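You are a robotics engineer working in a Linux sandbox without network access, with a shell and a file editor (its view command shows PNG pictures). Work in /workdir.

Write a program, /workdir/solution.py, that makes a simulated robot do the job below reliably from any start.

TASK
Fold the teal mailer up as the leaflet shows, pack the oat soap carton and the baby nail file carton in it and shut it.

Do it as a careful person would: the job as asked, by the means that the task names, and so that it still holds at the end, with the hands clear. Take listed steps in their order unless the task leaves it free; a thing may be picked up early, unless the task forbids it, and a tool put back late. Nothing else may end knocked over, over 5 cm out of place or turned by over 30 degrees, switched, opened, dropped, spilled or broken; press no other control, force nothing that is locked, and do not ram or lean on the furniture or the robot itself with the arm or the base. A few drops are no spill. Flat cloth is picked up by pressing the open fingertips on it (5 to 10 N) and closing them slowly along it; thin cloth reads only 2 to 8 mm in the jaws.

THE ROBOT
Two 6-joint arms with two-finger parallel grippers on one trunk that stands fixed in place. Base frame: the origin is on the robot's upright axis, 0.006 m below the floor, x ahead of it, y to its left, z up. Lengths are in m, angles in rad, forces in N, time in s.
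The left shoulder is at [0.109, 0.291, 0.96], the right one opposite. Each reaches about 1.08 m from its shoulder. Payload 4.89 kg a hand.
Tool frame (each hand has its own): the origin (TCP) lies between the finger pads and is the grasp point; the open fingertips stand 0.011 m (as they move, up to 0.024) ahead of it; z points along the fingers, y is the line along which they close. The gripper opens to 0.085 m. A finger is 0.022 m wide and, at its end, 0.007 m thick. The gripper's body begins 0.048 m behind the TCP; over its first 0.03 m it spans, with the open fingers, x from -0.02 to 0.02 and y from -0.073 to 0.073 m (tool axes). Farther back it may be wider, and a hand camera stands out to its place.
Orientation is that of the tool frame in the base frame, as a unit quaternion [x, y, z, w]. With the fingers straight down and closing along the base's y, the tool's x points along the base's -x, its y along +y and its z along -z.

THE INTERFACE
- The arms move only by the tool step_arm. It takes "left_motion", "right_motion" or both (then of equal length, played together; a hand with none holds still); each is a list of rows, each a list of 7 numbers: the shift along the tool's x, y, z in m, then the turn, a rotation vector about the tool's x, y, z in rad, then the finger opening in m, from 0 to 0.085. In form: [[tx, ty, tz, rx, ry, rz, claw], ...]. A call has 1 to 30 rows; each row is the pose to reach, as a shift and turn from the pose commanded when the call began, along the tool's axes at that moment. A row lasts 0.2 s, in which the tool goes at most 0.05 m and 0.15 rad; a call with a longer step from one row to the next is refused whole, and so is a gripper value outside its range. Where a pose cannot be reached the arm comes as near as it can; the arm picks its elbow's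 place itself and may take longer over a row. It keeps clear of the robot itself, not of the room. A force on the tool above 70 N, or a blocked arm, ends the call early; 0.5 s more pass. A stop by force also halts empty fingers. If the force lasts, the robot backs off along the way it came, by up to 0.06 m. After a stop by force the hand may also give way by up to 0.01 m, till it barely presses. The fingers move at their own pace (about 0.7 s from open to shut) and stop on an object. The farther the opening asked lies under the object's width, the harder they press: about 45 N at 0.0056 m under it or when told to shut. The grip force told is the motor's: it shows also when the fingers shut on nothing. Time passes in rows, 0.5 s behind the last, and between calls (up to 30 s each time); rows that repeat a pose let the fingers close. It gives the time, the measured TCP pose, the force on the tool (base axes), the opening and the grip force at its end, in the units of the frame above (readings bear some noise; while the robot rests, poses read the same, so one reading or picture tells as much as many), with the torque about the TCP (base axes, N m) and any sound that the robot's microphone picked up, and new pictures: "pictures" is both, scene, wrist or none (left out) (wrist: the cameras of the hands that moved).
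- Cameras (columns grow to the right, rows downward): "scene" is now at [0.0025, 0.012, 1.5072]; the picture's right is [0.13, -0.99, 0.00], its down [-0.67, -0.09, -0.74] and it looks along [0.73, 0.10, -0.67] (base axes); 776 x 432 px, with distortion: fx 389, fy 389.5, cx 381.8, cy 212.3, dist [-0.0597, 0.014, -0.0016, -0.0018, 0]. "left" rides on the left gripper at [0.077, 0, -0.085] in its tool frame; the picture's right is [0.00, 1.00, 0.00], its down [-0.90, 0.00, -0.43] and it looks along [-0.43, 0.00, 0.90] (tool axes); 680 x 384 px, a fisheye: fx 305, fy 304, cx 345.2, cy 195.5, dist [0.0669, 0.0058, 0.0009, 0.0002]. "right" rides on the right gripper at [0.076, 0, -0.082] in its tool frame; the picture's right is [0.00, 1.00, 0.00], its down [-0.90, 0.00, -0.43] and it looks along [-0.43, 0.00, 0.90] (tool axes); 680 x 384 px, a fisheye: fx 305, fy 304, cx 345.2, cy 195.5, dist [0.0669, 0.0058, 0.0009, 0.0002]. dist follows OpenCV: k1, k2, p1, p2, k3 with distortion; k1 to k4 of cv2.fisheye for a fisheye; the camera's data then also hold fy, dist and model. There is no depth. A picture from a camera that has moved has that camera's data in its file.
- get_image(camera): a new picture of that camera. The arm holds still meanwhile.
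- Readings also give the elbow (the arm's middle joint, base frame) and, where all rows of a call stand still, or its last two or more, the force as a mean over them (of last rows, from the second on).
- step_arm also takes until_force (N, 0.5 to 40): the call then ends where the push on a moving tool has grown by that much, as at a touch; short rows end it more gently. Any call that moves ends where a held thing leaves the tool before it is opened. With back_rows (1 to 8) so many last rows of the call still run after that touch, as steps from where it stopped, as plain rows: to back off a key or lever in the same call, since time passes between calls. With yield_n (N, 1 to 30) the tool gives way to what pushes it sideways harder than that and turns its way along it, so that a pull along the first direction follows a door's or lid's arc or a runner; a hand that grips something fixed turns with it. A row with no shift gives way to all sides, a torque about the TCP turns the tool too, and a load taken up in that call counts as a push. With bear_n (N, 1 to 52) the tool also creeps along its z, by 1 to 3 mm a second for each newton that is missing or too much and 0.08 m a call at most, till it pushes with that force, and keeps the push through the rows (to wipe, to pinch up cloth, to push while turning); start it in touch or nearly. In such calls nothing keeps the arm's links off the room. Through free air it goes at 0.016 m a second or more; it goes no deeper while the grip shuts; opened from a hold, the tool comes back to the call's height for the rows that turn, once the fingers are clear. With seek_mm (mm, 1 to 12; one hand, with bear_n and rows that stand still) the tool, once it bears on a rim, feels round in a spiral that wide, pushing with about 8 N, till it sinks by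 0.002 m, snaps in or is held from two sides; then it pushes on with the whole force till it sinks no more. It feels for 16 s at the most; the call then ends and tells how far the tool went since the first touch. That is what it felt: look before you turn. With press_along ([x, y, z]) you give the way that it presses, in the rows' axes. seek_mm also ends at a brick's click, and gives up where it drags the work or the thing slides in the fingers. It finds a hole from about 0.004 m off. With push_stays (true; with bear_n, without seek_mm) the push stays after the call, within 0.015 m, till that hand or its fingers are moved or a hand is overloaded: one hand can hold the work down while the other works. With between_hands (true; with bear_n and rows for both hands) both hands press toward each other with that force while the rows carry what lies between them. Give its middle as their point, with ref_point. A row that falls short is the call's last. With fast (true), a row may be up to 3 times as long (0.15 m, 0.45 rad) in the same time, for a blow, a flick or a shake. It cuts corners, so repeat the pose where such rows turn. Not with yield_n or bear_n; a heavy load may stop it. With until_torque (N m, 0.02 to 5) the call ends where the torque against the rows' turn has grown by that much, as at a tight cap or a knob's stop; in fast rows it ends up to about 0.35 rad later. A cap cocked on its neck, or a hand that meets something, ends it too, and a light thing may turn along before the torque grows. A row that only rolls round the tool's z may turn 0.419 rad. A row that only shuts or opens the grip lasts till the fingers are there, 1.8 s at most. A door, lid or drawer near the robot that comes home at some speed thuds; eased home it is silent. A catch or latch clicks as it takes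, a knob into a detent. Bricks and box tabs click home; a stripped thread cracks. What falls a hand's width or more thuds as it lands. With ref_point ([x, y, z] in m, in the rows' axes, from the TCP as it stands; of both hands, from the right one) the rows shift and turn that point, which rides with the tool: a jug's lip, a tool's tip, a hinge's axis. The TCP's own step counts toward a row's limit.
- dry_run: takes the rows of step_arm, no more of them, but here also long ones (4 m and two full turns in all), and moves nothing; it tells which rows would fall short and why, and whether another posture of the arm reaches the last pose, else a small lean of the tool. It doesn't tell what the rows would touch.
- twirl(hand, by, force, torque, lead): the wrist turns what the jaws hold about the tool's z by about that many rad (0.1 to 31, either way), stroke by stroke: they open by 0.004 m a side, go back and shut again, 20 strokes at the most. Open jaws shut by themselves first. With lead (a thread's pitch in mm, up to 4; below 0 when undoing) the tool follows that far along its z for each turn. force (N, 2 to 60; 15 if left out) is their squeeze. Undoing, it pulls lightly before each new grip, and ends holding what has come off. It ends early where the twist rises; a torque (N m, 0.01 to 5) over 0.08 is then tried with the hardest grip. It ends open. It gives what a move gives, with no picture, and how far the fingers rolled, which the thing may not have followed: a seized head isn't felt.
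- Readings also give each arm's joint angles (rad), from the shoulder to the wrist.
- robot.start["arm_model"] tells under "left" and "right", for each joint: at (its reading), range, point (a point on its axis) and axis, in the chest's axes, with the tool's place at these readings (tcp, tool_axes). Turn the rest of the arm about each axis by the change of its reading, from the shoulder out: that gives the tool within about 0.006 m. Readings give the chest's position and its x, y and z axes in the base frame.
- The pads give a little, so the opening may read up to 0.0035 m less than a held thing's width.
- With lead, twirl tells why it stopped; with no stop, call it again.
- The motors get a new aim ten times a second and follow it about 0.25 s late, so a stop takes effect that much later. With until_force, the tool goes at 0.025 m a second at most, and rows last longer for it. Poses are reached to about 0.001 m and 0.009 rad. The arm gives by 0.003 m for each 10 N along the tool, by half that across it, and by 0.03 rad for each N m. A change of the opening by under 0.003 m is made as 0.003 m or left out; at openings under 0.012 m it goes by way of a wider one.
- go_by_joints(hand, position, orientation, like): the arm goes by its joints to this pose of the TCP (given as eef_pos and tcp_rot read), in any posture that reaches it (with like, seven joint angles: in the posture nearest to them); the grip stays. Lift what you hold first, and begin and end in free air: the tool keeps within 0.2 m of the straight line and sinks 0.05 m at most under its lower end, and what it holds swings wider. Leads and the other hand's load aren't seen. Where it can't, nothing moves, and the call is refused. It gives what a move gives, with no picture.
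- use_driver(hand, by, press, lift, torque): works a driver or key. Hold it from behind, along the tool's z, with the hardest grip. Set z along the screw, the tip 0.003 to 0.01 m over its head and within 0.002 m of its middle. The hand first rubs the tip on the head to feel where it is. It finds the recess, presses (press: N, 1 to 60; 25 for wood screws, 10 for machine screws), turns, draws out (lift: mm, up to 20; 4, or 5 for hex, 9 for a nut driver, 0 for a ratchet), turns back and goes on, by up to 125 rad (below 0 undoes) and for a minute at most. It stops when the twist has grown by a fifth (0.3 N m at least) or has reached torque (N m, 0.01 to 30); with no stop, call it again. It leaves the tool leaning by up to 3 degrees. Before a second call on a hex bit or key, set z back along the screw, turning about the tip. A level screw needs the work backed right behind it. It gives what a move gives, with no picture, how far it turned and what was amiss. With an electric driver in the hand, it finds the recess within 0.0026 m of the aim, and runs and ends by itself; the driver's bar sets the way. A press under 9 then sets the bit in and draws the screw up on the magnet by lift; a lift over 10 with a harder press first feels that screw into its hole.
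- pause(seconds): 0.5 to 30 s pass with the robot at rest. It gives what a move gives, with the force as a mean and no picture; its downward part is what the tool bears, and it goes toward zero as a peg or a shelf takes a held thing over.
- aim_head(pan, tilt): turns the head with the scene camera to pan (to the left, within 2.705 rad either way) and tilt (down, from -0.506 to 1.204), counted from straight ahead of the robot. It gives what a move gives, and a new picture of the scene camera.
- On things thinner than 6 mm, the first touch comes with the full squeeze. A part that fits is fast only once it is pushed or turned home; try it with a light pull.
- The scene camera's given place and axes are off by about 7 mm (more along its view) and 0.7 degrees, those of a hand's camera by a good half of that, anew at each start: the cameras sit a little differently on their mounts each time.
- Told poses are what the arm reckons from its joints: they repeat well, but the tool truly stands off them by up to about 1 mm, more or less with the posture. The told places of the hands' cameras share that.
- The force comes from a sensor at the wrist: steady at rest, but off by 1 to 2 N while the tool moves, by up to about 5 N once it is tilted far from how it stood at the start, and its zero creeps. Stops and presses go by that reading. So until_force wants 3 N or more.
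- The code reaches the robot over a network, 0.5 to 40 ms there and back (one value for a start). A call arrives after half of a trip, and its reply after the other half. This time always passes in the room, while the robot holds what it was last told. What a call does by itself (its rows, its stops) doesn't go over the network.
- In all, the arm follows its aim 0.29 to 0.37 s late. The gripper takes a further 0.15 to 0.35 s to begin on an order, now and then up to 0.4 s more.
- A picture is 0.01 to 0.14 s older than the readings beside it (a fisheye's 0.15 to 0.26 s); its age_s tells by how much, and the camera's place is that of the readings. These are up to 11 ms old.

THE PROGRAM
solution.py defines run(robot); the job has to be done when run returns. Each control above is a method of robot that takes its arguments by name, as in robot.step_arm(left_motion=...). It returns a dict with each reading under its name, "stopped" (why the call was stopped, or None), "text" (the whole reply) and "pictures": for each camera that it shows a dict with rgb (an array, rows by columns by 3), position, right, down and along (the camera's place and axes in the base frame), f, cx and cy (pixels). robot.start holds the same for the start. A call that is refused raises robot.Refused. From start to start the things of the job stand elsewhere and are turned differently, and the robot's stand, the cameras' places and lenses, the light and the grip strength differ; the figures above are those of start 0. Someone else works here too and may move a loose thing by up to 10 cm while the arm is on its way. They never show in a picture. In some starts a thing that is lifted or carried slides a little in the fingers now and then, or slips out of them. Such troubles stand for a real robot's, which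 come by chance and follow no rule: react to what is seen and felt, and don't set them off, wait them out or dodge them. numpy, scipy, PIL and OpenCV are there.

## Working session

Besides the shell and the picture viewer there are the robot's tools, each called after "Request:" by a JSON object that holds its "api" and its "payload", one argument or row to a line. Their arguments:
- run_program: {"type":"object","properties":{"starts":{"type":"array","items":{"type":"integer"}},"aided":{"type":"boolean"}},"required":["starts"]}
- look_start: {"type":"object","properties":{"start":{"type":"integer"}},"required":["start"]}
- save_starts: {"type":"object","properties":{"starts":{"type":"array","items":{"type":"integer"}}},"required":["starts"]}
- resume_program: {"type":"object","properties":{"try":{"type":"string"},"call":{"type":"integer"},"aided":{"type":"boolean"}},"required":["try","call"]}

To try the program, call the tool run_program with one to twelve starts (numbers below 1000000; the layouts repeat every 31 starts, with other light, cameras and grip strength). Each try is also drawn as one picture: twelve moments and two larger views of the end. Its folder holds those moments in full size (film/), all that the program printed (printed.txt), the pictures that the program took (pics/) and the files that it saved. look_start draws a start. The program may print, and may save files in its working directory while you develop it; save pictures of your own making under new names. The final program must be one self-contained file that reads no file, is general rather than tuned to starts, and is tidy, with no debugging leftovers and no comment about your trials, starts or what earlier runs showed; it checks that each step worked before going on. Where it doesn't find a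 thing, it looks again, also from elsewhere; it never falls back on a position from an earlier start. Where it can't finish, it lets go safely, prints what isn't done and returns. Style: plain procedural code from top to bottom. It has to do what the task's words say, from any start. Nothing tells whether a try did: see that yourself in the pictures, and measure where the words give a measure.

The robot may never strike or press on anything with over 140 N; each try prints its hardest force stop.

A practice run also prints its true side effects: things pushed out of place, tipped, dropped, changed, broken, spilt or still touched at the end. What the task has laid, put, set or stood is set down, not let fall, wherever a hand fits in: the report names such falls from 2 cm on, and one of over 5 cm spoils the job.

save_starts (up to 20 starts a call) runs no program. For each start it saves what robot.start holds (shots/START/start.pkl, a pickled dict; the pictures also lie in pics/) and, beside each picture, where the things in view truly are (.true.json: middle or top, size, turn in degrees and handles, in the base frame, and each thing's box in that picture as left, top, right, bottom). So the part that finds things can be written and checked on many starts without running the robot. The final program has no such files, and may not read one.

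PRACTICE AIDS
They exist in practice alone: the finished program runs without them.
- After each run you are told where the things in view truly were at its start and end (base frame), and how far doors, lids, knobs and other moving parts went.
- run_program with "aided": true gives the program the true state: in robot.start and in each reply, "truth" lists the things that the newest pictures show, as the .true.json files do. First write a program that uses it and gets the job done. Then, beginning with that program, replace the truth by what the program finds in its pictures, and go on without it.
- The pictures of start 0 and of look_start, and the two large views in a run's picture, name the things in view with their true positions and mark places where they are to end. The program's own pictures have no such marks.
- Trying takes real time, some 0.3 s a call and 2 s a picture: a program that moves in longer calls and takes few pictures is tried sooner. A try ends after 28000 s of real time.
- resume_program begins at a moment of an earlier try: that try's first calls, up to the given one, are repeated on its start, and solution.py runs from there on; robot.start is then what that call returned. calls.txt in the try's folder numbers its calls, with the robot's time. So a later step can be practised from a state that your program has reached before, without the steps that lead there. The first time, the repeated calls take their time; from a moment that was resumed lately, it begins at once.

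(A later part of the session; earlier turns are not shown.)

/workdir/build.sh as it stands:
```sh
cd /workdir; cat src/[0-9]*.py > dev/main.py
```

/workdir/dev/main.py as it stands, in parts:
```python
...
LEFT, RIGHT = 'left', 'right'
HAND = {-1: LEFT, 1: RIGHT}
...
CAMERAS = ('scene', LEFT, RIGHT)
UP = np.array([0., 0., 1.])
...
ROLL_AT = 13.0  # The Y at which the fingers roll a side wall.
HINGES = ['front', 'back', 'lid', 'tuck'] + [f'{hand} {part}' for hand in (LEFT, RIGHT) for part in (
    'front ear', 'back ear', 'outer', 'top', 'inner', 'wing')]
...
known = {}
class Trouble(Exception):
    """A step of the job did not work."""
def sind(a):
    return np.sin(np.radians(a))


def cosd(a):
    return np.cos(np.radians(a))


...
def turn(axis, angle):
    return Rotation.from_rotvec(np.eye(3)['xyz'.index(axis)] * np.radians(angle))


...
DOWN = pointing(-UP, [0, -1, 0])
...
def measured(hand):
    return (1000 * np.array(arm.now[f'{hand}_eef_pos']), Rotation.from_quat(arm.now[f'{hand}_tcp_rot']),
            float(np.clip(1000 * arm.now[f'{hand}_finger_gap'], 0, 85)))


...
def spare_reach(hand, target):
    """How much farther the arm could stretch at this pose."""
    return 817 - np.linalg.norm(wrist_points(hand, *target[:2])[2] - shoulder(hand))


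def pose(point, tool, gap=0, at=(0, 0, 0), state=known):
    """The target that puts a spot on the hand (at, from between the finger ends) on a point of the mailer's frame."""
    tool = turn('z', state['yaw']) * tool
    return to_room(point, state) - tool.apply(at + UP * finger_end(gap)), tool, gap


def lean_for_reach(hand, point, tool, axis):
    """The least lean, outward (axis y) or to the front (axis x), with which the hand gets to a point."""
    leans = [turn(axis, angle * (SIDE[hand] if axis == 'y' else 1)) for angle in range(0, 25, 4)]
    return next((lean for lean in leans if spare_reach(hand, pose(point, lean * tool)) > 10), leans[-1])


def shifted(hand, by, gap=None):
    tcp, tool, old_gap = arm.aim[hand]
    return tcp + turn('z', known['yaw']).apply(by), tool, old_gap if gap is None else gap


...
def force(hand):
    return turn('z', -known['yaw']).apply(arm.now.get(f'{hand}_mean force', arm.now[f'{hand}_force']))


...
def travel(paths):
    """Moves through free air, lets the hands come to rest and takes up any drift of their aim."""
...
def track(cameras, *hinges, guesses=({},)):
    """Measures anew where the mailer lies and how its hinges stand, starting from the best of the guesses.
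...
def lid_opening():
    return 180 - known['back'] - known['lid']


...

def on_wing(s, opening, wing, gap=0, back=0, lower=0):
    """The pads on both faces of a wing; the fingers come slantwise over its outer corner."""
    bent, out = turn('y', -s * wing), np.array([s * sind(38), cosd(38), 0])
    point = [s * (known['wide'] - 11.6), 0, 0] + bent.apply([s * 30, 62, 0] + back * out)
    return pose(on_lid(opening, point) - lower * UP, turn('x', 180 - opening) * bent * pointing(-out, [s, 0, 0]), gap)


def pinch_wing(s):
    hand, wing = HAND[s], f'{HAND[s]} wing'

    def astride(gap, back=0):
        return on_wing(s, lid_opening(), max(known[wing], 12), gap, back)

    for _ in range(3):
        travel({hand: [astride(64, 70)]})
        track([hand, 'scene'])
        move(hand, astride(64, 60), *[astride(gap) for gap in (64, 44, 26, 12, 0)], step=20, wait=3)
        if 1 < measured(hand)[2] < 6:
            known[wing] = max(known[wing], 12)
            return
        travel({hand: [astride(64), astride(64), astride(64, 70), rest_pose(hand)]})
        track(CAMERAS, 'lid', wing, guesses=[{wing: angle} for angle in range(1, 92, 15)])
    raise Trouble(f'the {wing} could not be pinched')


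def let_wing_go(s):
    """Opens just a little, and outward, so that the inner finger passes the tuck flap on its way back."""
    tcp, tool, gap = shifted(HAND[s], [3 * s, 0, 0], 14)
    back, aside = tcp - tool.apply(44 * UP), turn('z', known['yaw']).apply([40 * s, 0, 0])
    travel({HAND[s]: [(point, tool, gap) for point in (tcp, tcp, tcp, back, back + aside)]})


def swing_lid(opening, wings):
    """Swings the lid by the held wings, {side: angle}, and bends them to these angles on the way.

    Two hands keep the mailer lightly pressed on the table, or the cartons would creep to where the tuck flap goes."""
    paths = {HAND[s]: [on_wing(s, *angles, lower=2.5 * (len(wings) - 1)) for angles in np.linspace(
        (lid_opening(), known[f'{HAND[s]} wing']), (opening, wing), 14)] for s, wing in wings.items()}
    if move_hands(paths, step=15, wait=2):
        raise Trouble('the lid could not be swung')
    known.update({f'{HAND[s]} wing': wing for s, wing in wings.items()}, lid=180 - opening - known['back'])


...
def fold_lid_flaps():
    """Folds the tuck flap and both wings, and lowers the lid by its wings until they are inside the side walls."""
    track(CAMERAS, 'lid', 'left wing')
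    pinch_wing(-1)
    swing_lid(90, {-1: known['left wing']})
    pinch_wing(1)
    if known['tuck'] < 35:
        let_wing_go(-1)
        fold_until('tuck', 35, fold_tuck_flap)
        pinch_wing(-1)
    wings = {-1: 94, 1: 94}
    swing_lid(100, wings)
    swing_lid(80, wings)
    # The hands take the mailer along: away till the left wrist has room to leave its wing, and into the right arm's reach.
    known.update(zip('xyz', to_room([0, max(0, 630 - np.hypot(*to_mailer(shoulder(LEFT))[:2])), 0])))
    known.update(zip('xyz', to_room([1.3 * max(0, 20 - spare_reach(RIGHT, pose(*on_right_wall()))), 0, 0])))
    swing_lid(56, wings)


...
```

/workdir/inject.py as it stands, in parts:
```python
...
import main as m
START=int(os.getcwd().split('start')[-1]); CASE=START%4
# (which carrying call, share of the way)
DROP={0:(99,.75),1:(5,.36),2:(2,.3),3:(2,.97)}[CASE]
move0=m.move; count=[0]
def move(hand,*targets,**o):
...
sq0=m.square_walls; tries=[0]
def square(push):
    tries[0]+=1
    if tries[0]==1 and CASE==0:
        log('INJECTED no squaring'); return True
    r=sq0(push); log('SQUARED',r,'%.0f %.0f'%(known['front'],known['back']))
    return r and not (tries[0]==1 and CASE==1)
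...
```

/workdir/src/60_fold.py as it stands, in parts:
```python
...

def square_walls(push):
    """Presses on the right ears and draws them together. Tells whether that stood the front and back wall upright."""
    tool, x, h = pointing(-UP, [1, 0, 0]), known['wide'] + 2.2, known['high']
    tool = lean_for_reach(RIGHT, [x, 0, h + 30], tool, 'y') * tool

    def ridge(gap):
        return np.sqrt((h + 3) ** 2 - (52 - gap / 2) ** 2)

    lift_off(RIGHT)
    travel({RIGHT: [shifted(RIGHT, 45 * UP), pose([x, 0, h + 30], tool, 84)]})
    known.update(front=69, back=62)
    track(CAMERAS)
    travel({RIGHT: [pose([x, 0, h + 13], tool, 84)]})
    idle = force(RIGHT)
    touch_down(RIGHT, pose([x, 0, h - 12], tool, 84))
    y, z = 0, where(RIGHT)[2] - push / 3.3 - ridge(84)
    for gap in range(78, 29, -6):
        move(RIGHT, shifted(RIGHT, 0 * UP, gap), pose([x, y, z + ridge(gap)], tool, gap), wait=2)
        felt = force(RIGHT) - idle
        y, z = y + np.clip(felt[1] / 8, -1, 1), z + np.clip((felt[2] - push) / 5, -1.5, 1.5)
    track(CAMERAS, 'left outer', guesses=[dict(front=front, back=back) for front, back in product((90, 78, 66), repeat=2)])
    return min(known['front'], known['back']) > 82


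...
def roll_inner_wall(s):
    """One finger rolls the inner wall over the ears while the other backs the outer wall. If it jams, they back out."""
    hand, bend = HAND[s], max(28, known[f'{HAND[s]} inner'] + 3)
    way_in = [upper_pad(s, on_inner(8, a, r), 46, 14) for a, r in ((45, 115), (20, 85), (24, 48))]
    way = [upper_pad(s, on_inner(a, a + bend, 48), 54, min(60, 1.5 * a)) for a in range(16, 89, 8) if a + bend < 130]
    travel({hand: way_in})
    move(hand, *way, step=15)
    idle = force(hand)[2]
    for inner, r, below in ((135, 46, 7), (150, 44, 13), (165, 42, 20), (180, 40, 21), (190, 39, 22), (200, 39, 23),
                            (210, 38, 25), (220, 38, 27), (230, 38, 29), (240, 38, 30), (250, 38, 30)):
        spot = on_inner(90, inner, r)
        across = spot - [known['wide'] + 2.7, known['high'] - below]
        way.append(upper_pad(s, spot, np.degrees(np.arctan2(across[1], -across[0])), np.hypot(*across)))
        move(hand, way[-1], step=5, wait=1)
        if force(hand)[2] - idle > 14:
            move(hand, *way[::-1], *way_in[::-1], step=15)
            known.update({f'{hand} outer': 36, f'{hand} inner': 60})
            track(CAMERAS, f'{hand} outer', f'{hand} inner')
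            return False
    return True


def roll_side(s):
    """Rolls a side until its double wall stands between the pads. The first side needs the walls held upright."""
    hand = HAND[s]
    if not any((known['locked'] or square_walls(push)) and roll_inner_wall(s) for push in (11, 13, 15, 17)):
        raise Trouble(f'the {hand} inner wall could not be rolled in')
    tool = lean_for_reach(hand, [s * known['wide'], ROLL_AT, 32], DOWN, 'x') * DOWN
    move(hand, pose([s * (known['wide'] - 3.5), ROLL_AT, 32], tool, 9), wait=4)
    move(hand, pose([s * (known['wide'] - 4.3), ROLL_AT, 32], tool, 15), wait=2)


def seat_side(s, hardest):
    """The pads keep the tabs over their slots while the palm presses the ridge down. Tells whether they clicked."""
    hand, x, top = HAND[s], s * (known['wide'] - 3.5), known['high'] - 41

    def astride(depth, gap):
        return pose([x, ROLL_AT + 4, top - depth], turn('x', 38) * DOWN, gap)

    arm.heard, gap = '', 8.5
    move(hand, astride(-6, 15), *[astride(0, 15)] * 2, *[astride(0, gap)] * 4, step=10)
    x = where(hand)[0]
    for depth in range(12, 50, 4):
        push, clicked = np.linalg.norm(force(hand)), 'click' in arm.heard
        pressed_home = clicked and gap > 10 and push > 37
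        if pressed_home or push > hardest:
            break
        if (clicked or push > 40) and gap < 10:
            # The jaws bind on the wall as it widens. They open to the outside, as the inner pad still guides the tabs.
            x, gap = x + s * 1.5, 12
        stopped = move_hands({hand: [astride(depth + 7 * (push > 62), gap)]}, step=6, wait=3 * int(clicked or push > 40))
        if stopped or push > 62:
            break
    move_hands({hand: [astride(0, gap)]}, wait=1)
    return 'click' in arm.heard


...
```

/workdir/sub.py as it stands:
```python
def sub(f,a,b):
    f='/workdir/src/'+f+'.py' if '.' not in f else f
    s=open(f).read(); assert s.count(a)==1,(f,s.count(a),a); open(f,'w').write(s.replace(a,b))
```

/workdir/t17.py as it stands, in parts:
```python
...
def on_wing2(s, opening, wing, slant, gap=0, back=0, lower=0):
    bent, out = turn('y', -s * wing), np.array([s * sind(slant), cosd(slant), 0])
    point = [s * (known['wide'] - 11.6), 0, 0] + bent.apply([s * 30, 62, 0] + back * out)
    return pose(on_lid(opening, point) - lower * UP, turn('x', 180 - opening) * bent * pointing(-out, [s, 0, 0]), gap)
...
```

```bash
cd /workdir && python3 - <<'E'
from sub import sub
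sub('60_fold','def square_walls(push):','def square_walls(push, narrowest):')
sub('60_fold','for gap in range(78, 29, -6):','for gap in range(78, narrowest - 1, -6):')
s=open('src/60_fold.py').read()
a=s.index('        if force(hand)[2] - idle > 14:'); b=s.index("def seat_side")
s=s[:a]+'''        if force(hand)[2] - idle > 14:
            break
    else:
        tool = lean_for_reach(hand, [s * known['wide'], ROLL_AT, 32], DOWN, 'x') * DOWN
        move(hand, pose([s * (known['wide'] - 3.5), ROLL_AT, 32], tool, 9), wait=4)
        if measured(hand)[2] < 24:
            move(hand, pose([s * (known['wide'] - 4.3), ROLL_AT, 32], tool, 15), wait=2)
            return True
    move(hand, *way[::-1], *way_in[::-1], step=15)
    known.update({f'{hand} outer': 36, f'{hand} inner': 60})
    track(CAMERAS, f'{hand} outer', f'{hand} inner')
    return False


def roll_side(s):
    """Rolls a side until its double wall stands between the pads. The first side needs the walls held upright."""
    for push, narrowest in ((11, 30), (13, 48), (15, 36), (17, 48), (17, 36)):
        if (known['locked'] or square_walls(push, narrowest)) and roll_inner_wall(s):
            return
    raise Trouble(f'the {HAND[s]} inner wall could not be rolled in')


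'''+s[b:]
open('src/60_fold.py','w').write(s)
sub('80_lid','def on_wing(s, opening, wing, gap=0, back=0, lower=0):','def on_wing(s, slant, opening, wing, gap=0, back=0, lower=0):')
sub('80_lid','np.array([s * sind(38), cosd(38), 0])','np.array([s * sind(slant), cosd(slant), 0])')
sub('80_lid','def pinch_wing(s):','def pinch_wing(s, slant=SLANT):')
sub('80_lid','on_wing(s, lid_opening(), max','on_wing(s, slant, lid_opening(), max')
sub('80_lid','def swing_lid(opening, wings):','def swing_lid(opening, wings, slant=SLANT):')
sub('80_lid','on_wing(s, *angles, lower','on_wing(s, slant, *angles, lower')
sub('80_lid','''    pinch_wing(-1)
    swing_lid(90, {-1: known['left wing']})
''','''    short_by = 35 - spare_reach(LEFT, on_wing(-1, SLANT, lid_opening(), known['left wing'], back=70))
    slant = SLANT + np.clip(short_by / 3.3, 0, 26)
    pinch_wing(-1, slant)
    swing_lid(90, {-1: known['left wing']}, slant)
''')
sub('80_lid','''    """Opens just a little, and outward, so that the inner finger passes the tuck flap on its way back."""
    tcp, tool, gap = shifted(HAND[s], [3 * s, 0, 0], 14)
    back, aside = tcp - tool.apply(44 * UP), turn('z', known['yaw']).apply([40 * s, 0, 0])
    travel({HAND[s]: [(point, tool, gap) for point in (tcp, tcp, tcp, back, back + aside)]})
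''','''    """Opens just a little, and outward, and ducks under the tuck flap, so as not to drag that along on the way back."""
    tcp, tool, gap = shifted(HAND[s], [3 * s, 0, 0], 14)
    ducked, back = tcp + tool.apply([[7, 0, 0], [7, 0, -45]])
    aside = back + turn('z', known['yaw']).apply([40 * s, 0, 0])
    travel({HAND[s]: [(point, tool, gap) for point in (tcp, tcp, tcp, tcp, ducked, ducked, back, back, aside)]})
''')
sub('10_model',"HINGES = [","SLANT = 38.0  # The angle between the fingers that hold a wing and that wing's hinge.\nHINGES = [")
s=open('inject.py').read()
s=s.replace("CASE=START%4","CASE=START%4 if START in (412,413) else 9").replace("3:(2,.97)}","9:(99,0)}").replace("def square(push):","def square(*push):").replace("sq0(push)","sq0(*push)")
open('inject.py','w').write(s)
E
sh build.sh; cp inject.py solution.py; cat sm.sh
```

```text
# sm.sh RUN : one-glance summary of aided runs
for d in runs/$1*; do echo "${d#runs/} $(grep -c reach_round $d/log.txt)rr $(grep -c 'of reach' $d/log.txt)oor $(grep -h shut_lid $d/log.txt | grep -o 'lid=[0-9]*' | tr '\n' ' ') $(grep -h '== END' $d/log.txt)"; grep -h "FAILED\|passed its limit\|crack\|thud\|push_tray" $d/log.txt | cut -c1-170 | head -6; done
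```

Request:
{"api": "run_program", "payload": {
  "starts": [407,412,413,1007,217,404],
  "aided": true
}}

```text
start 407: the program ran to its end; ended at 646 s after 370 calls; force stops 0; side effects: none; picture: runs/088_start407/film.png
truly, at the start (base frame, m): teal mailer middle [0.656, 0.315, 0.734], turned -77.0 degrees; oat soap carton middle [0.824, -0.005, 0.747], turned -129.0 degrees; teal mailer inside top [0.66, 0.316, 0.736], turned -77.0 degrees; baby nail file carton middle [0.766, -0.076, 0.745], turned -129.0 degrees; teal mailer left front ear middle [0.546, 0.409, 0.734], turned to -0.0 degrees (shut 90.0, open 0.0); teal mailer left outer wall middle [0.629, 0.437, 0.734], turned to 0.0 degrees (shut 90.0, open 0.0); teal mailer left wall top middle [0.621, 0.471, 0.734], turned to -0.0 degrees (shut 90.0, open 0.0); teal mailer front wall middle [0.571, 0.296, 0.734], turned to -0.0 degrees (shut 90.0, open 0.0); teal mailer left inner wall middle [0.614, 0.505, 0.734], turned to -0.0 degrees (shut 90.0, open 0.0); gift tray middle [0.795, -0.041, 0.738], turned -129.0 degrees; teal mailer left back ear middle [0.716, 0.447, 0.734], turned to 0.0 degrees (shut 90.0, open 0.0); teal mailer back wall middle [0.742, 0.335, 0.734], turned to -0.0 degrees (shut 90.0, open 0.0); teal mailer right front ear middle [0.597, 0.184, 0.734], turned to -0.0 degrees (shut 90.0, open 0.0); teal mailer right inner wall middle [0.699, 0.126, 0.734], turned to -0.0 degrees (shut 90.0, open 0.0); teal mailer right outer wall middle [0.684, 0.193, 0.734], turned to 0.0 degrees (shut 90.0, open 0.0); teal mailer left lid wing middle [0.804, 0.456, 0.734], turned to 0.0 degrees (shut 90.0, open 0.0)
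truly, at the end (base frame, m): teal mailer middle [0.674, 0.272, 0.734], turned -90.0 degrees; teal mailer right wall top middle [0.674, 0.182, 0.798], turned to 83.1 degrees (shut 90.0, open 0.0); teal mailer left wall top middle [0.674, 0.362, 0.797], turned to 93.6 degrees (shut 90.0, open 0.0); teal mailer right outer wall middle [0.674, 0.179, 0.766], turned to 89.7 degrees (shut 90.0, open 0.0); teal mailer left outer wall middle [0.674, 0.366, 0.766], turned to 89.6 degrees (shut 90.0, open 0.0); teal mailer right lid wing middle [0.675, 0.189, 0.772], turned to 87.9 degrees (shut 90.0, open 0.0); teal mailer right inner wall middle [0.674, 0.185, 0.767], turned to 97.3 degrees (shut 90.0, open 0.0); teal mailer left inner wall middle [0.674, 0.359, 0.766], turned to 85.7 degrees (shut 90.0, open 0.0); teal mailer lid middle [0.674, 0.272, 0.795], turned to 91.3 degrees (shut 90.0, open 0.0); teal mailer front wall middle [0.617, 0.272, 0.765], turned to 89.3 degrees (shut 90.0, open 0.0); gift tray middle [0.795, -0.041, 0.738], turned -129.0 degrees
truly, parts that move: teal mailer left front ear turns from 90 (shut) to 0 (open) degrees: -0 at the start, -0 to 144.4 on the way, 89.5 at the end; teal mailer left outer wall turns from 90 (shut) to 0 (open) degrees: 0 at the start, 0 to 90.5 on the way, 89.6 at the end; teal mailer left wall top turns from 90 (shut) to 0 (open) degrees: -0 at the start, -0.3 to 95.1 on the way, 93.6 at the end; teal mailer front wall turns from 90 (shut) to 0 (open) degrees: -0 at the start, -0 to 126.5 on the way, 89.3 at the end; teal mailer left inner wall turns from 90 (shut) to 0 (open) degrees: -0 at the start, -0 to 139.2 on the way, 85.7 at the end; teal mailer left back ear turns from 90 (shut) to 0 (open) degrees: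 0 at the start, 0 to 142 on the way, 89.5 at the end; teal mailer back wall turns from 90 (shut) to 0 (open) degrees: -0 at the start, -0 to 131.8 on the way, 91 at the end; teal mailer right front ear turns from 90 (shut) to 0 (open) degrees: -0 at the start, -0 to 142.1 on the way, 89.5 at the end

start 412: the program ran to its end; ended at 680 s after 380 calls; force stops 0; side effects: none; picture: runs/088_start412/film.png
truly, at the start (base frame, m): teal mailer middle [0.683, 0.18, 0.744], turned -85.0 degrees; oat soap carton middle [0.685, -0.233, 0.758], turned -19.0 degrees; teal mailer inside top [0.687, 0.18, 0.745], turned -85.0 degrees; baby nail file carton middle [0.779, -0.266, 0.755], turned -19.0 degrees; gift tray middle [0.732, -0.249, 0.747], turned -19.0 degrees; teal mailer left front ear middle [0.587, 0.287, 0.744], turned to -0.0 degrees (shut 90.0, open 0.0); teal mailer left outer wall middle [0.672, 0.304, 0.744], turned to 0.0 degrees (shut 90.0, open 0.0); teal mailer front wall middle [0.595, 0.172, 0.744], turned to -0.0 degrees (shut 90.0, open 0.0); teal mailer left wall top middle [0.67, 0.339, 0.744], turned to -0.0 degrees (shut 90.0, open 0.0); teal mailer left inner wall middle [0.667, 0.373, 0.744], turned to -0.0 degrees (shut 90.0, open 0.0); teal mailer left back ear middle [0.76, 0.301, 0.744], turned to 0.0 degrees (shut 90.0, open 0.0); teal mailer back wall middle [0.771, 0.187, 0.744], turned to -0.0 degrees (shut 90.0, open 0.0); teal mailer right front ear middle [0.606, 0.058, 0.744], turned to -0.0 degrees (shut 90.0, open 0.0); teal mailer right outer wall middle [0.693, 0.055, 0.744], turned to 0.0 degrees (shut 90.0, open 0.0); teal mailer right back ear middle [0.778, 0.072, 0.744], turned to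 0.0 degrees (shut 90.0, open 0.0); teal mailer left lid wing middle [0.848, 0.299, 0.744], turned to 0.0 degrees (shut 90.0, open 0.0)
truly, at the end (base frame, m): teal mailer middle [0.681, 0.186, 0.744], turned -93.0 degrees; teal mailer right wall top middle [0.677, 0.096, 0.807], turned to 92.2 degrees (shut 90.0, open 0.0); teal mailer left wall top middle [0.685, 0.276, 0.807], turned to 93.5 degrees (shut 90.0, open 0.0); teal mailer right outer wall middle [0.677, 0.093, 0.776], turned to 89.6 degrees (shut 90.0, open 0.0); teal mailer left outer wall middle [0.685, 0.28, 0.776], turned to 89.6 degrees (shut 90.0, open 0.0); teal mailer right lid wing middle [0.678, 0.103, 0.781], turned to 87.9 degrees (shut 90.0, open 0.0); teal mailer right inner wall middle [0.677, 0.099, 0.776], turned to 88.2 degrees (shut 90.0, open 0.0); teal mailer left inner wall middle [0.685, 0.273, 0.776], turned to 85.8 degrees (shut 90.0, open 0.0); teal mailer lid middle [0.681, 0.186, 0.805], turned to 91.2 degrees (shut 90.0, open 0.0); teal mailer front wall middle [0.624, 0.189, 0.775], turned to 89.2 degrees (shut 90.0, open 0.0); gift tray middle [0.732, -0.249, 0.747], turned -19.0 degrees
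truly, parts that move: teal mailer left front ear turns from 90 (shut) to 0 (open) degrees: -0 at the start, -0 to 145.7 on the way, 89.5 at the end; teal mailer left outer wall turns from 90 (shut) to 0 (open) degrees: 0 at the start, 0 to 90.5 on the way, 89.6 at the end; teal mailer front wall turns from 90 (shut) to 0 (open) degrees: -0 at the start, -0 to 126.9 on the way, 89.2 at the end; teal mailer left wall top turns from 90 (shut) to 0 (open) degrees: -0 at the start, -0.3 to 94.9 on the way, 93.5 at the end; teal mailer left inner wall turns from 90 (shut) to 0 (open) degrees: -0 at the start, -0 to 133.8 on the way, 85.8 at the end; teal mailer left back ear turns from 90 (shut) to 0 (open) degrees: 0 at the start, 0 to 144 on the way, 89.5 at the end; teal mailer back wall turns from 90 (shut) to 0 (open) degrees: -0 at the start, -0 to 132.9 on the way, 91.1 at the end; teal mailer right front ear turns from 90 (shut) to 0 (open) degrees: -0 at the start, -0 to 143.1 on the way, 89.5 at the end

start 413: the program ran to its end; ended at 740 s after 418 calls; force stops 0; side effects: none; picture: runs/088_start413/film.png
truly, at the start (base frame, m): teal mailer middle [0.776, 0.308, 0.744], turned -67.0 degrees; oat soap carton middle [0.872, -0.063, 0.756], turned -90.0 degrees; teal mailer inside top [0.78, 0.31, 0.746], turned -67.0 degrees; baby nail file carton middle [0.871, -0.167, 0.755], turned -90.0 degrees; gift tray middle [0.871, -0.115, 0.747], turned -90.0 degrees; teal mailer left front ear middle [0.651, 0.379, 0.744], turned to -0.0 degrees (shut 90.0, open 0.0); teal mailer front wall middle [0.696, 0.273, 0.744], turned to -0.0 degrees (shut 90.0, open 0.0); teal mailer left outer wall middle [0.726, 0.423, 0.744],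 turned to 0.0 degrees (shut 90.0, open 0.0); teal mailer left wall top middle [0.712, 0.455, 0.744], turned to -0.0 degrees (shut 90.0, open 0.0); teal mailer left inner wall middle [0.699, 0.486, 0.744], turned to -0.0 degrees (shut 90.0, open 0.0); teal mailer right front ear middle [0.742, 0.168, 0.744], turned to -0.0 degrees (shut 90.0, open 0.0); teal mailer left back ear middle [0.81, 0.448, 0.744], turned to 0.0 degrees (shut 90.0, open 0.0); teal mailer back wall middle [0.857, 0.343, 0.744], turned to -0.0 degrees (shut 90.0, open 0.0); teal mailer right inner wall middle [0.853, 0.13, 0.744], turned to -0.0 degrees (shut 90.0, open 0.0)
truly, at the end (base frame, m): teal mailer middle [0.763, 0.25, 0.744], turned -94.0 degrees; teal mailer left wall top middle [0.769, 0.34, 0.807], turned to 93.7 degrees (shut 90.0, open 0.0); teal mailer right wall top middle [0.757, 0.16, 0.807], turned to 91.3 degrees (shut 90.0, open 0.0); teal mailer right outer wall middle [0.757, 0.157, 0.776], turned to 89.6 degrees (shut 90.0, open 0.0); teal mailer left outer wall middle [0.769, 0.344, 0.776], turned to 89.6 degrees (shut 90.0, open 0.0); teal mailer right lid wing middle [0.758, 0.168, 0.782], turned to 87.9 degrees (shut 90.0, open 0.0); teal mailer right inner wall middle [0.757, 0.164, 0.776], turned to 89.1 degrees (shut 90.0, open 0.0); teal mailer left inner wall middle [0.769, 0.337, 0.776], turned to 85.7 degrees (shut 90.0, open 0.0); teal mailer lid middle [0.763, 0.25, 0.805], turned to 91.2 degrees (shut 90.0, open 0.0); teal mailer front wall middle [0.706, 0.254, 0.775], turned to 89.2 degrees (shut 90.0, open 0.0); gift tray middle [0.871, -0.115, 0.747], turned -90.0 degrees
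truly, parts that move: teal mailer left front ear turns from 90 (shut) to 0 (open) degrees: -0 at the start, -0 to 144.3 on the way, 89.5 at the end; teal mailer front wall turns from 90 (shut) to 0 (open) degrees: -0 at the start, -0 to 127.9 on the way, 89.2 at the end; teal mailer left outer wall turns from 90 (shut) to 0 (open) degrees: 0 at the start, 0 to 90.5 on the way, 89.6 at the end; teal mailer left wall top turns from 90 (shut) to 0 (open) degrees: -0 at the start, -0.3 to 95.1 on the way, 93.7 at the end; teal mailer left inner wall turns from 90 (shut) to 0 (open) degrees: -0 at the start, -0 to 140.2 on the way, 85.7 at the end; teal mailer right front ear turns from 90 (shut) to 0 (open) degrees: -0 at the start, -0 to 143.2 on the way, 89.5 at the end; teal mailer left back ear turns from 90 (shut) to 0 (open) degrees: 0 at the start, 0 to 144.4 on the way, 89.5 at the end; teal mailer back wall turns from 90 (shut) to 0 (open) degrees: -0 at the start, -0 to 133.4 on the way, 91.1 at the end

start 1007: the program ran to its end; ended at 622 s after 348 calls; force stops 1, the hardest at 85 N; side effects: gift box lid is still touched; gift box flap is still touched; gift box right dust is still touched; picture: runs/088_start1007/film.png
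truly, at the start (base frame, m): teal mailer middle [0.642, 0.232, 0.748], turned -120.0 degrees; oat soap carton middle [0.82, -0.172, 0.76], turned 111.0 degrees; teal mailer inside top [0.645, 0.23, 0.749], turned -120.0 degrees; baby nail file carton middle [0.784, -0.078, 0.759], turned 111.0 degrees; teal mailer left wall top middle [0.722, 0.371, 0.748], turned to -0.0 degrees (shut 90.0, open 0.0); teal mailer left outer wall middle [0.704, 0.341, 0.748], turned to 0.0 degrees (shut 90.0, open 0.0); teal mailer left front ear middle [0.624, 0.375, 0.748], turned to -0.0 degrees (shut 90.0, open 0.0); teal mailer left inner wall middle [0.739, 0.401, 0.748], turned to -0.0 degrees (shut 90.0, open 0.0); teal mailer left back ear middle [0.774, 0.289, 0.748], turned to 0.0 degrees (shut 90.0, open 0.0); teal mailer front wall middle [0.566, 0.276, 0.748], turned to -0.0 degrees (shut 90.0, open 0.0); teal mailer back wall middle [0.718, 0.188, 0.748], turned to -0.0 degrees (shut 90.0, open 0.0); teal mailer left lid wing middle [0.846, 0.237, 0.748], turned to 0.0 degrees (shut 90.0, open 0.0); teal mailer lid middle [0.793, 0.145, 0.748], turned to -0.0 degrees (shut 90.0, open 0.0); teal mailer right front ear middle [0.51, 0.176, 0.748], turned to -0.0 degrees (shut 90.0, open 0.0); teal mailer right outer wall middle [0.58, 0.124, 0.748], turned to 0.0 degrees (shut 90.0, open 0.0); teal mailer right back ear middle [0.66, 0.09, 0.748], turned to 0.0 degrees (shut 90.0, open 0.0)
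truly, at the end (base frame, m): teal mailer middle [0.636, 0.231, 0.767], turned -80.0 degrees; oat soap carton middle [0.642, 0.259, 0.785], turned 101.0 degrees; teal mailer inside top [0.64, 0.231, 0.769], turned -80.0 degrees; baby nail file carton middle [0.655, 0.195, 0.77], turned 101.0 degrees; teal mailer tuck flap middle [0.64, 0.202, 0.903], turned to 127.6 degrees (shut 90.0, open 0.0); teal mailer lid middle [0.673, 0.213, 0.878], turned to 22.2 degrees (shut 90.0, open 0.0); teal mailer right lid wing middle [0.675, 0.116, 0.851], turned to 42.8 degrees (shut 90.0, open 0.0); teal mailer left lid wing middle [0.638, 0.295, 0.888], turned to 76.8 degrees (shut 90.0, open 0.0); teal mailer left wall top middle [0.624, 0.305, 0.847], turned to 95.4 degrees (shut 90.0, open 0.0); teal mailer right wall top middle [0.653, 0.131, 0.81], turned to 94.3 degrees (shut 90.0, open 0.0); teal mailer back wall middle [0.692, 0.234, 0.798], turned to 91.0 degrees (shut 90.0, open 0.0); teal mailer left inner wall middle [0.623, 0.308, 0.816], turned to 85.0 degrees (shut 90.0, open 0.0); teal mailer left outer wall middle [0.622, 0.314, 0.818], turned to 89.6 degrees (shut 90.0, open 0.0); teal mailer right outer wall middle [0.653, 0.134, 0.778], turned to 89.6 degrees (shut 90.0, open 0.0); teal mailer right inner wall middle [0.651, 0.141, 0.78], turned to 85.0 degrees (shut 90.0, open 0.0); teal mailer front wall middle [0.581, 0.215, 0.798], turned to 89.5 degrees (shut 90.0, open 0.0)
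truly, parts that move: teal mailer left wall top turns from 90 (shut) to 0 (open) degrees: -0 at the start, -0.3 to 96.5 on the way, 95.4 at the end; teal mailer left outer wall turns from 90 (shut) to 0 (open) degrees: 0 at the start, 0 to 90.5 on the way, 89.6 at the end; teal mailer left front ear turns from 90 (shut) to 0 (open) degrees: -0 at the start, -0 to 144.4 on the way, 89.5 at the end; teal mailer left inner wall turns from 90 (shut) to 0 (open) degrees: -0 at the start, -0 to 140.6 on the way, 85 at the end; teal mailer left back ear turns from 90 (shut) to 0 (open) degrees: 0 at the start, -0.7 to 144.3 on the way, 89.5 at the end; teal mailer front wall turns from 90 (shut) to 0 (open) degrees: -0 at the start, -0 to 127.7 on the way, 89.5 at the end; teal mailer back wall turns from 90 (shut) to 0 (open) degrees: -0 at the start, -0 to 134.1 on the way, 91 at the end; teal mailer left lid wing turns from 90 (shut) to 0 (open) degrees: 0 at the start, 0 to 95.2 on the way, 76.8 at the end

start 217: the program ran to its end; ended at 701 s after 393 calls; force stops 0; side effects: none; picture: runs/088_start217/film.png
truly, at the start (base frame, m): teal mailer middle [0.777, 0.3, 0.748], turned -110.0 degrees; oat soap carton middle [0.978, 0.012, 0.76], turned -155.0 degrees; teal mailer inside top [0.781, 0.298, 0.749], turned -110.0 degrees; baby nail file carton middle [0.887, -0.031, 0.759], turned -155.0 degrees; teal mailer front wall middle [0.695, 0.33, 0.748], turned to -0.0 degrees (shut 90.0, open 0.0); teal mailer right front ear middle [0.656, 0.222, 0.748], turned to -0.0 degrees (shut 90.0, open 0.0); teal mailer right inner wall middle [0.71, 0.118, 0.748], turned to -0.0 degrees (shut 90.0, open 0.0); teal mailer left front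 ear middle [0.736, 0.438, 0.748], turned to -0.0 degrees (shut 90.0, open 0.0); teal mailer right wall top middle [0.722, 0.15, 0.748], turned to -0.0 degrees (shut 90.0, open 0.0); teal mailer right outer wall middle [0.734, 0.182, 0.748], turned to 0.0 degrees (shut 90.0, open 0.0)
truly, at the end (base frame, m): teal mailer middle [0.758, 0.227, 0.748], turned -90.0 degrees; teal mailer left wall top middle [0.757, 0.317, 0.81], turned to 93.6 degrees (shut 90.0, open 0.0); teal mailer left outer wall middle [0.757, 0.321, 0.779], turned to 89.6 degrees (shut 90.0, open 0.0); teal mailer left inner wall middle [0.757, 0.314, 0.779], turned to 85.8 degrees (shut 90.0, open 0.0); teal mailer lid middle [0.758, 0.227, 0.808], turned to 91.3 degrees (shut 90.0, open 0.0); teal mailer front wall middle [0.701, 0.227, 0.779], turned to 89.3 degrees (shut 90.0, open 0.0); teal mailer right wall top middle [0.758, 0.137, 0.81], turned to 92.2 degrees (shut 90.0, open 0.0); teal mailer right inner wall middle [0.758, 0.14, 0.779], turned to 88.2 degrees (shut 90.0, open 0.0); teal mailer right outer wall middle [0.758, 0.134, 0.779], turned to 89.6 degrees (shut 90.0, open 0.0)
truly, parts that move: teal mailer front wall turns from 90 (shut) to 0 (open) degrees: -0 at the start, -0 to 128.6 on the way, 89.3 at the end; teal mailer right front ear turns from 90 (shut) to 0 (open) degrees: -0 at the start, -0 to 141.9 on the way, 89.5 at the end; teal mailer right inner wall turns from 90 (shut) to 0 (open) degrees: -0 at the start, -0 to 140.7 on the way, 88.2 at the end; teal mailer left front ear turns from 90 (shut) to 0 (open) degrees: -0 at the start, -0 to 144.4 on the way, 89.5 at the end; teal mailer right wall top turns from 90 (shut) to 0 (open) degrees: -0 at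 the start, -0 to 94.2 on the way, 92.2 at the end; teal mailer right outer wall turns from 90 (shut) to 0 (open) degrees: 0 at the start, 0 to 90.5 on the way, 89.6 at the end; teal mailer right back ear turns from 90 (shut) to 0 (open) degrees: 0 at the start, 0 to 143.3 on the way, 89.5 at the end; teal mailer left outer wall turns from 90 (shut) to 0 (open) degrees: 0 at the start, 0 to 90.5 on the way, 89.6 at the end

start 404: the program ran to its end; ended at 642 s after 365 calls; force stops 0; side effects: none; picture: runs/088_start404/film.png
truly, at the start (base frame, m): teal mailer middle [0.728, -0.158, 0.734], turned -135.0 degrees; oat soap carton middle [0.726, -0.555, 0.747], turned 90.0 degrees; teal mailer inside top [0.731, -0.161, 0.735], turned -135.0 degrees; baby nail file carton middle [0.726, -0.466, 0.745], turned 90.0 degrees; teal mailer front wall middle [0.666, -0.096, 0.734], turned to -0.0 degrees (shut 90.0, open 0.0); teal mailer left front ear middle [0.748, -0.015, 0.734], turned to -0.0 degrees (shut 90.0, open 0.0); teal mailer right front ear middle [0.586, -0.179, 0.734], turned to -0.0 degrees (shut 90.0, open 0.0); teal mailer left outer wall middle [0.816, -0.069, 0.734], turned to 0.0 degrees (shut 90.0, open 0.0); teal mailer left wall top middle [0.841, -0.044, 0.734], turned to -0.0 degrees (shut 90.0, open 0.0); teal mailer right outer wall middle [0.64, -0.247, 0.734], turned to 0.0 degrees (shut 90.0, open 0.0); teal mailer left inner wall middle [0.865, -0.02, 0.734], turned to -0.0 degrees (shut 90.0, open 0.0); teal mailer right wall top middle [0.616, -0.271, 0.734], turned to -0.0 degrees (shut 90.0, open 0.0)
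truly, at the end (base frame, m): teal mailer middle [0.751, -0.002, 0.734], turned -100.0 degrees; teal mailer right wall top middle [0.736, -0.091, 0.797], turned to 93.0 degrees (shut 90.0, open 0.0); teal mailer left wall top middle [0.767, 0.087, 0.797], turned to 93.0 degrees (shut 90.0, open 0.0); teal mailer right outer wall middle [0.736, -0.095, 0.765], turned to 89.6 degrees (shut 90.0, open 0.0); teal mailer left outer wall middle [0.767, 0.09, 0.765], turned to 89.6 degrees (shut 90.0, open 0.0); teal mailer right lid wing middle [0.738, -0.084, 0.771], turned to 87.9 degrees (shut 90.0, open 0.0); teal mailer right inner wall middle [0.737, -0.088, 0.765], turned to 87.4 degrees (shut 90.0, open 0.0); teal mailer left inner wall middle [0.766, 0.083, 0.765], turned to 86.5 degrees (shut 90.0, open 0.0); teal mailer lid middle [0.752, -0.002, 0.794], turned to 91.2 degrees (shut 90.0, open 0.0); teal mailer front wall middle [0.695, 0.007, 0.765], turned to 89.2 degrees (shut 90.0, open 0.0); gift tray middle [0.726, -0.511, 0.737], turned 90.0 degrees
truly, parts that move: teal mailer front wall turns from 90 (shut) to 0 (open) degrees: -0 at the start, -0 to 129.7 on the way, 89.2 at the end; teal mailer left front ear turns from 90 (shut) to 0 (open) degrees: -0 at the start, -0 to 144.7 on the way, 89.5 at the end; teal mailer right front ear turns from 90 (shut) to 0 (open) degrees: -0 at the start, -0 to 142.8 on the way, 89.5 at the end; teal mailer left outer wall turns from 90 (shut) to 0 (open) degrees: 0 at the start, 0 to 90.6 on the way, 89.6 at the end; teal mailer left wall top turns from 90 (shut) to 0 (open) degrees: -0 at the start, -0.2 to 94.7 on the way, 93 at the end; teal mailer right outer wall turns from 90 (shut) to 0 (open) degrees: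 0 at the start, 0 to 90.5 on the way, 89.6 at the end; teal mailer left inner wall turns from 90 (shut) to 0 (open) degrees: -0 at the start, -0 to 141.3 on the way, 86.5 at the end; teal mailer right wall top turns from 90 (shut) to 0 (open) degrees: -0 at the start, -0.3 to 94.4 on the way, 93 at the end
```

```bash
cd /workdir; for f in runs/088*/log.txt; do sed -n '/== home/,$p' $f | grep -m1 -B1 "let_wing_go.* r\[" | sed 's/soap\[[^]]*\]//; s/file\[[^]]*\]//; s/^[0-9]* [a-z_]*:[0-9]* [lr]\[[^]]*\]//' | tr '\n' '|' | sed "s#^#$(echo $f | cut -d/ -f2) #"; echo; done | grep . | cut -c1-200; sed -n '/== flaps/,$p' runs/088_start1007/log.txt | sed 's/soap\[[^]]*\]//; s/file\[[^]]*\]//' | sed -n '14,$p' | cut -c1-210; grep "seat_side.* r\[" runs/088_start407/log.txt | cut -c1-150; grep "passed its" runs/088*/log.txt | cut -c1-120
```

```text
088_start1007  F[-3.5 0.3 4.7] g57.7/1.4 M[-0.1 -1.9 1.7 1. 0. ]  tuck=70| F[-4.2 -0.8 -2.7] g14.0/1.6 M[35.2 -4.4 1.7 -8. 0. ]   tuck=74 rw=87|
088_start217  F[-2.8 1.7 6.1] g57.1/1.3 M[-1. -1. 2. 0.8 0. ] tuck=70| F[0.8 -0.5 -1.2] g13.9/0.0 M[-1. 0. 2. 1.8 0. ] lid=38 rw=88|
088_start404  F[1.6 -2.5 4.6] g56.7/2.0 tuck=70| F[0.5 0.3 -0.3] g14.0/0.2 M[-0.8 0.7 1.9 0.4 0. ] tuck=72 rw=87|
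088_start407  F[-1.7 -0.8 3. ] g56.8/0.1 M[0.8 -0.8 -0.1 1.3 0. ] tuck=70| F[0.6 1.3 0.8] g14.0/0.0 M[-0.2 -1.8 -0.1 1.3 0. ] rw=87|
088_start412  F[-3.6 1.8 6.6] g58.0/1.6 M[-0.7 -1.1 1.5 1.1 0. ] tuck=70| F[-2.3 -1. -1.1] g14.0/0.0 M[-0.8 -0.1 1.5 2.1 0. ]  rw=87|
088_start413  F[-1.4 1. 2.3] g56.8/0.6 M[-0.4 -1.7 1.3 0.3 0. ] tuck=71| F[2. 0.3 0.2] g14.1/0.0 M[0.6 -1.6 1.3 -0.7 0. ] rw=87|
325 TRACK 0.05 M[0.4 -1.4 1.7 0.2 0. ]
326 pinch_wing:1379 l[-147.3 22.5 180.7] F[-0.5 1. -1. ] g64.1/0.0 M[-0.6 0.6 1.7 -0.8 0. ] 
328 TRACK 0.05 M[-0.9 -0.8 1.7 0.2 0. ]
329 pinch_wing:1381 l[-108.8 43.5 126.5] F[-1.6 0.7 -0.4] g2.8/61.5 M[-0.9 0.2 1.7 -0.8 0. ]
330 swing_lid:1404 l[-80.4 38.7 130.8] F[-3.1 0.7 4.1] g2.8/61.4 r[80.3 38.3 129.6] F[1.8 -0.2 2.8] g2.8/61.0 rw=93 lw=95 lid=-10
331 swing_lid:1404 l[-80.2 16.1 119.7] F[-3.7 1.2 3.6] g3.1/61.2 r[80.1 16. 118.8] F[1.3 -0.8 2.7] g3.1/61.1 M[-1. 1.2 1.7 -0.8 0. ]  lid=11
332 swing_lid:1404 l[-79.9 -3. 97.4] F[-2.8 1. -0.1] g3.1/61.5 r[80.9 -3. 97.5] F[-0.2 0.8 4.6] g3.1/61.3 M[0.3 1.3 1.7 -0.8 0. ]   lid=36
== home @332 t=598 real=1522
333 let_wing_go:1395 l[-120.3 -47.3 104. ] F[-1. 1.8 -2.6] g14.0/0.1 M[-0.6 0.3 1.7 -0.8 0. ] lw=87
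334 take_lid_in_fork:1465 l[-200.9 -79.7 179.9] F[0.1 -0.7 -0.5] g84.3/0.1 M[-0.6 -0.7 1.7 -0.8 0. ]
336 TRACK 0.05 M[-1.1 -0.9 1.7 -0. 0. ]
337 take_lid_in_fork:1468 l[0.5 -8.5 165.9] F[-0. -0. -0.3] g57.1/0.1 
338 take_lid_in_fork:1469 l[9.2 -15.3 140.2] F[-3.5 0.3 4.7] g57.7/1.4 M[-0.1 -1.9 1.7 1. 0. ]  tuck=70
339 let_wing_go:1395 r[119.6 -46.3 103.7] F[-4.2 -0.8 -2.7] g14.0/1.6 M[35.2 -4.4 1.7 -8. 0. ]   tuck=74 rw=87
340 pin_mailer:1476 r[155.4 4.9 134.2] F[-2.4 3.5 31.5] g3.9/61.1 M[30.7 -26.8 1.7 12. 0. ]   tuck=112 lid=22 rw=22 lw=78 ri=85
341 pin_mailer:1476 r[161.6 -1.2 124.8] F[0.9 -2. 53.6] g4.8/63.5 M[28. -31. 14.7 17. 8. ]   tuck=135 rw=46 rt=94
344 see M[-0.9 -12. 14.7 8.5 8. ]
344 TRACK 0.08 M[2.6 1.1 14.7 -0.3 8. ] tuck 83/135 rw 94/46
345 hold_down:624 r[132.5 -4.9 123.2] F[-3.8 -0.4 5. ] g4.8/64.0 STOP stopped in row 3 (right hand): the force on the tool passed its limit at 85 N (the readings are from after the stop) M[-13.7 10.1 20.7 -3.3 
FAILED home Trouble('a hand was stopped on its way')
347 see M[-12.8 9.9 20.7 -3.3 12. ]
348 see M[-12.5 10.9 20.7 -3.3 12. ]
231 seat_side:1079 r[89.2 16.6 31.8] F[0.7 0.1 1.6] g15.5/2.4 H44 STOP stopped in row 5 (right hand): the held thing left the tool M[2.1 2.2 -0.1 1.2 
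232 seat_side:1079 r[91.1 17. 24.4] F[4.8 -1.4 6.9] g11.6/8.4 H44 ri=123 rt=53
233 seat_side:1089 r[91.6 17.7 19.4] F[5.1 -1.4 17.7] g9.9/4.3 H45 ri=120 rt=59
234 seat_side:1089 r[91.6 17.5 18.7] F[5.6 -0.7 24.3] g9.9/4.1 H45 
235 seat_side:1089 r[91.7 17.3 17.4] F[5.9 -0.5 29.1] g10.4/5.5 H45 ri=108 rt=72
236 seat_side:1089 r[91.5 17.2 16.3] F[6.2 -0.7 35.4] g10.4/6.5 H45 heard: click, click ri=99 rt=80
237 seat_side:1089 r[91.8 16.9 15.7] F[1.9 -0.6 40.9] g10.4/5.8 H45 rt=83
238 seat_side:1092 r[92.7 16.9 21.9] F[0.2 0.7 1.1] g13.2/0.0 H47 M[2. 1.2 -0.1 1.2 0. ]
runs/088_start1007/log.txt:345 hold_down:624 r[132.5 -4.9 123.2] F[-3.8 -0.4 5. ] g4.8/64.0 STOP stopped in row 3 (right
```

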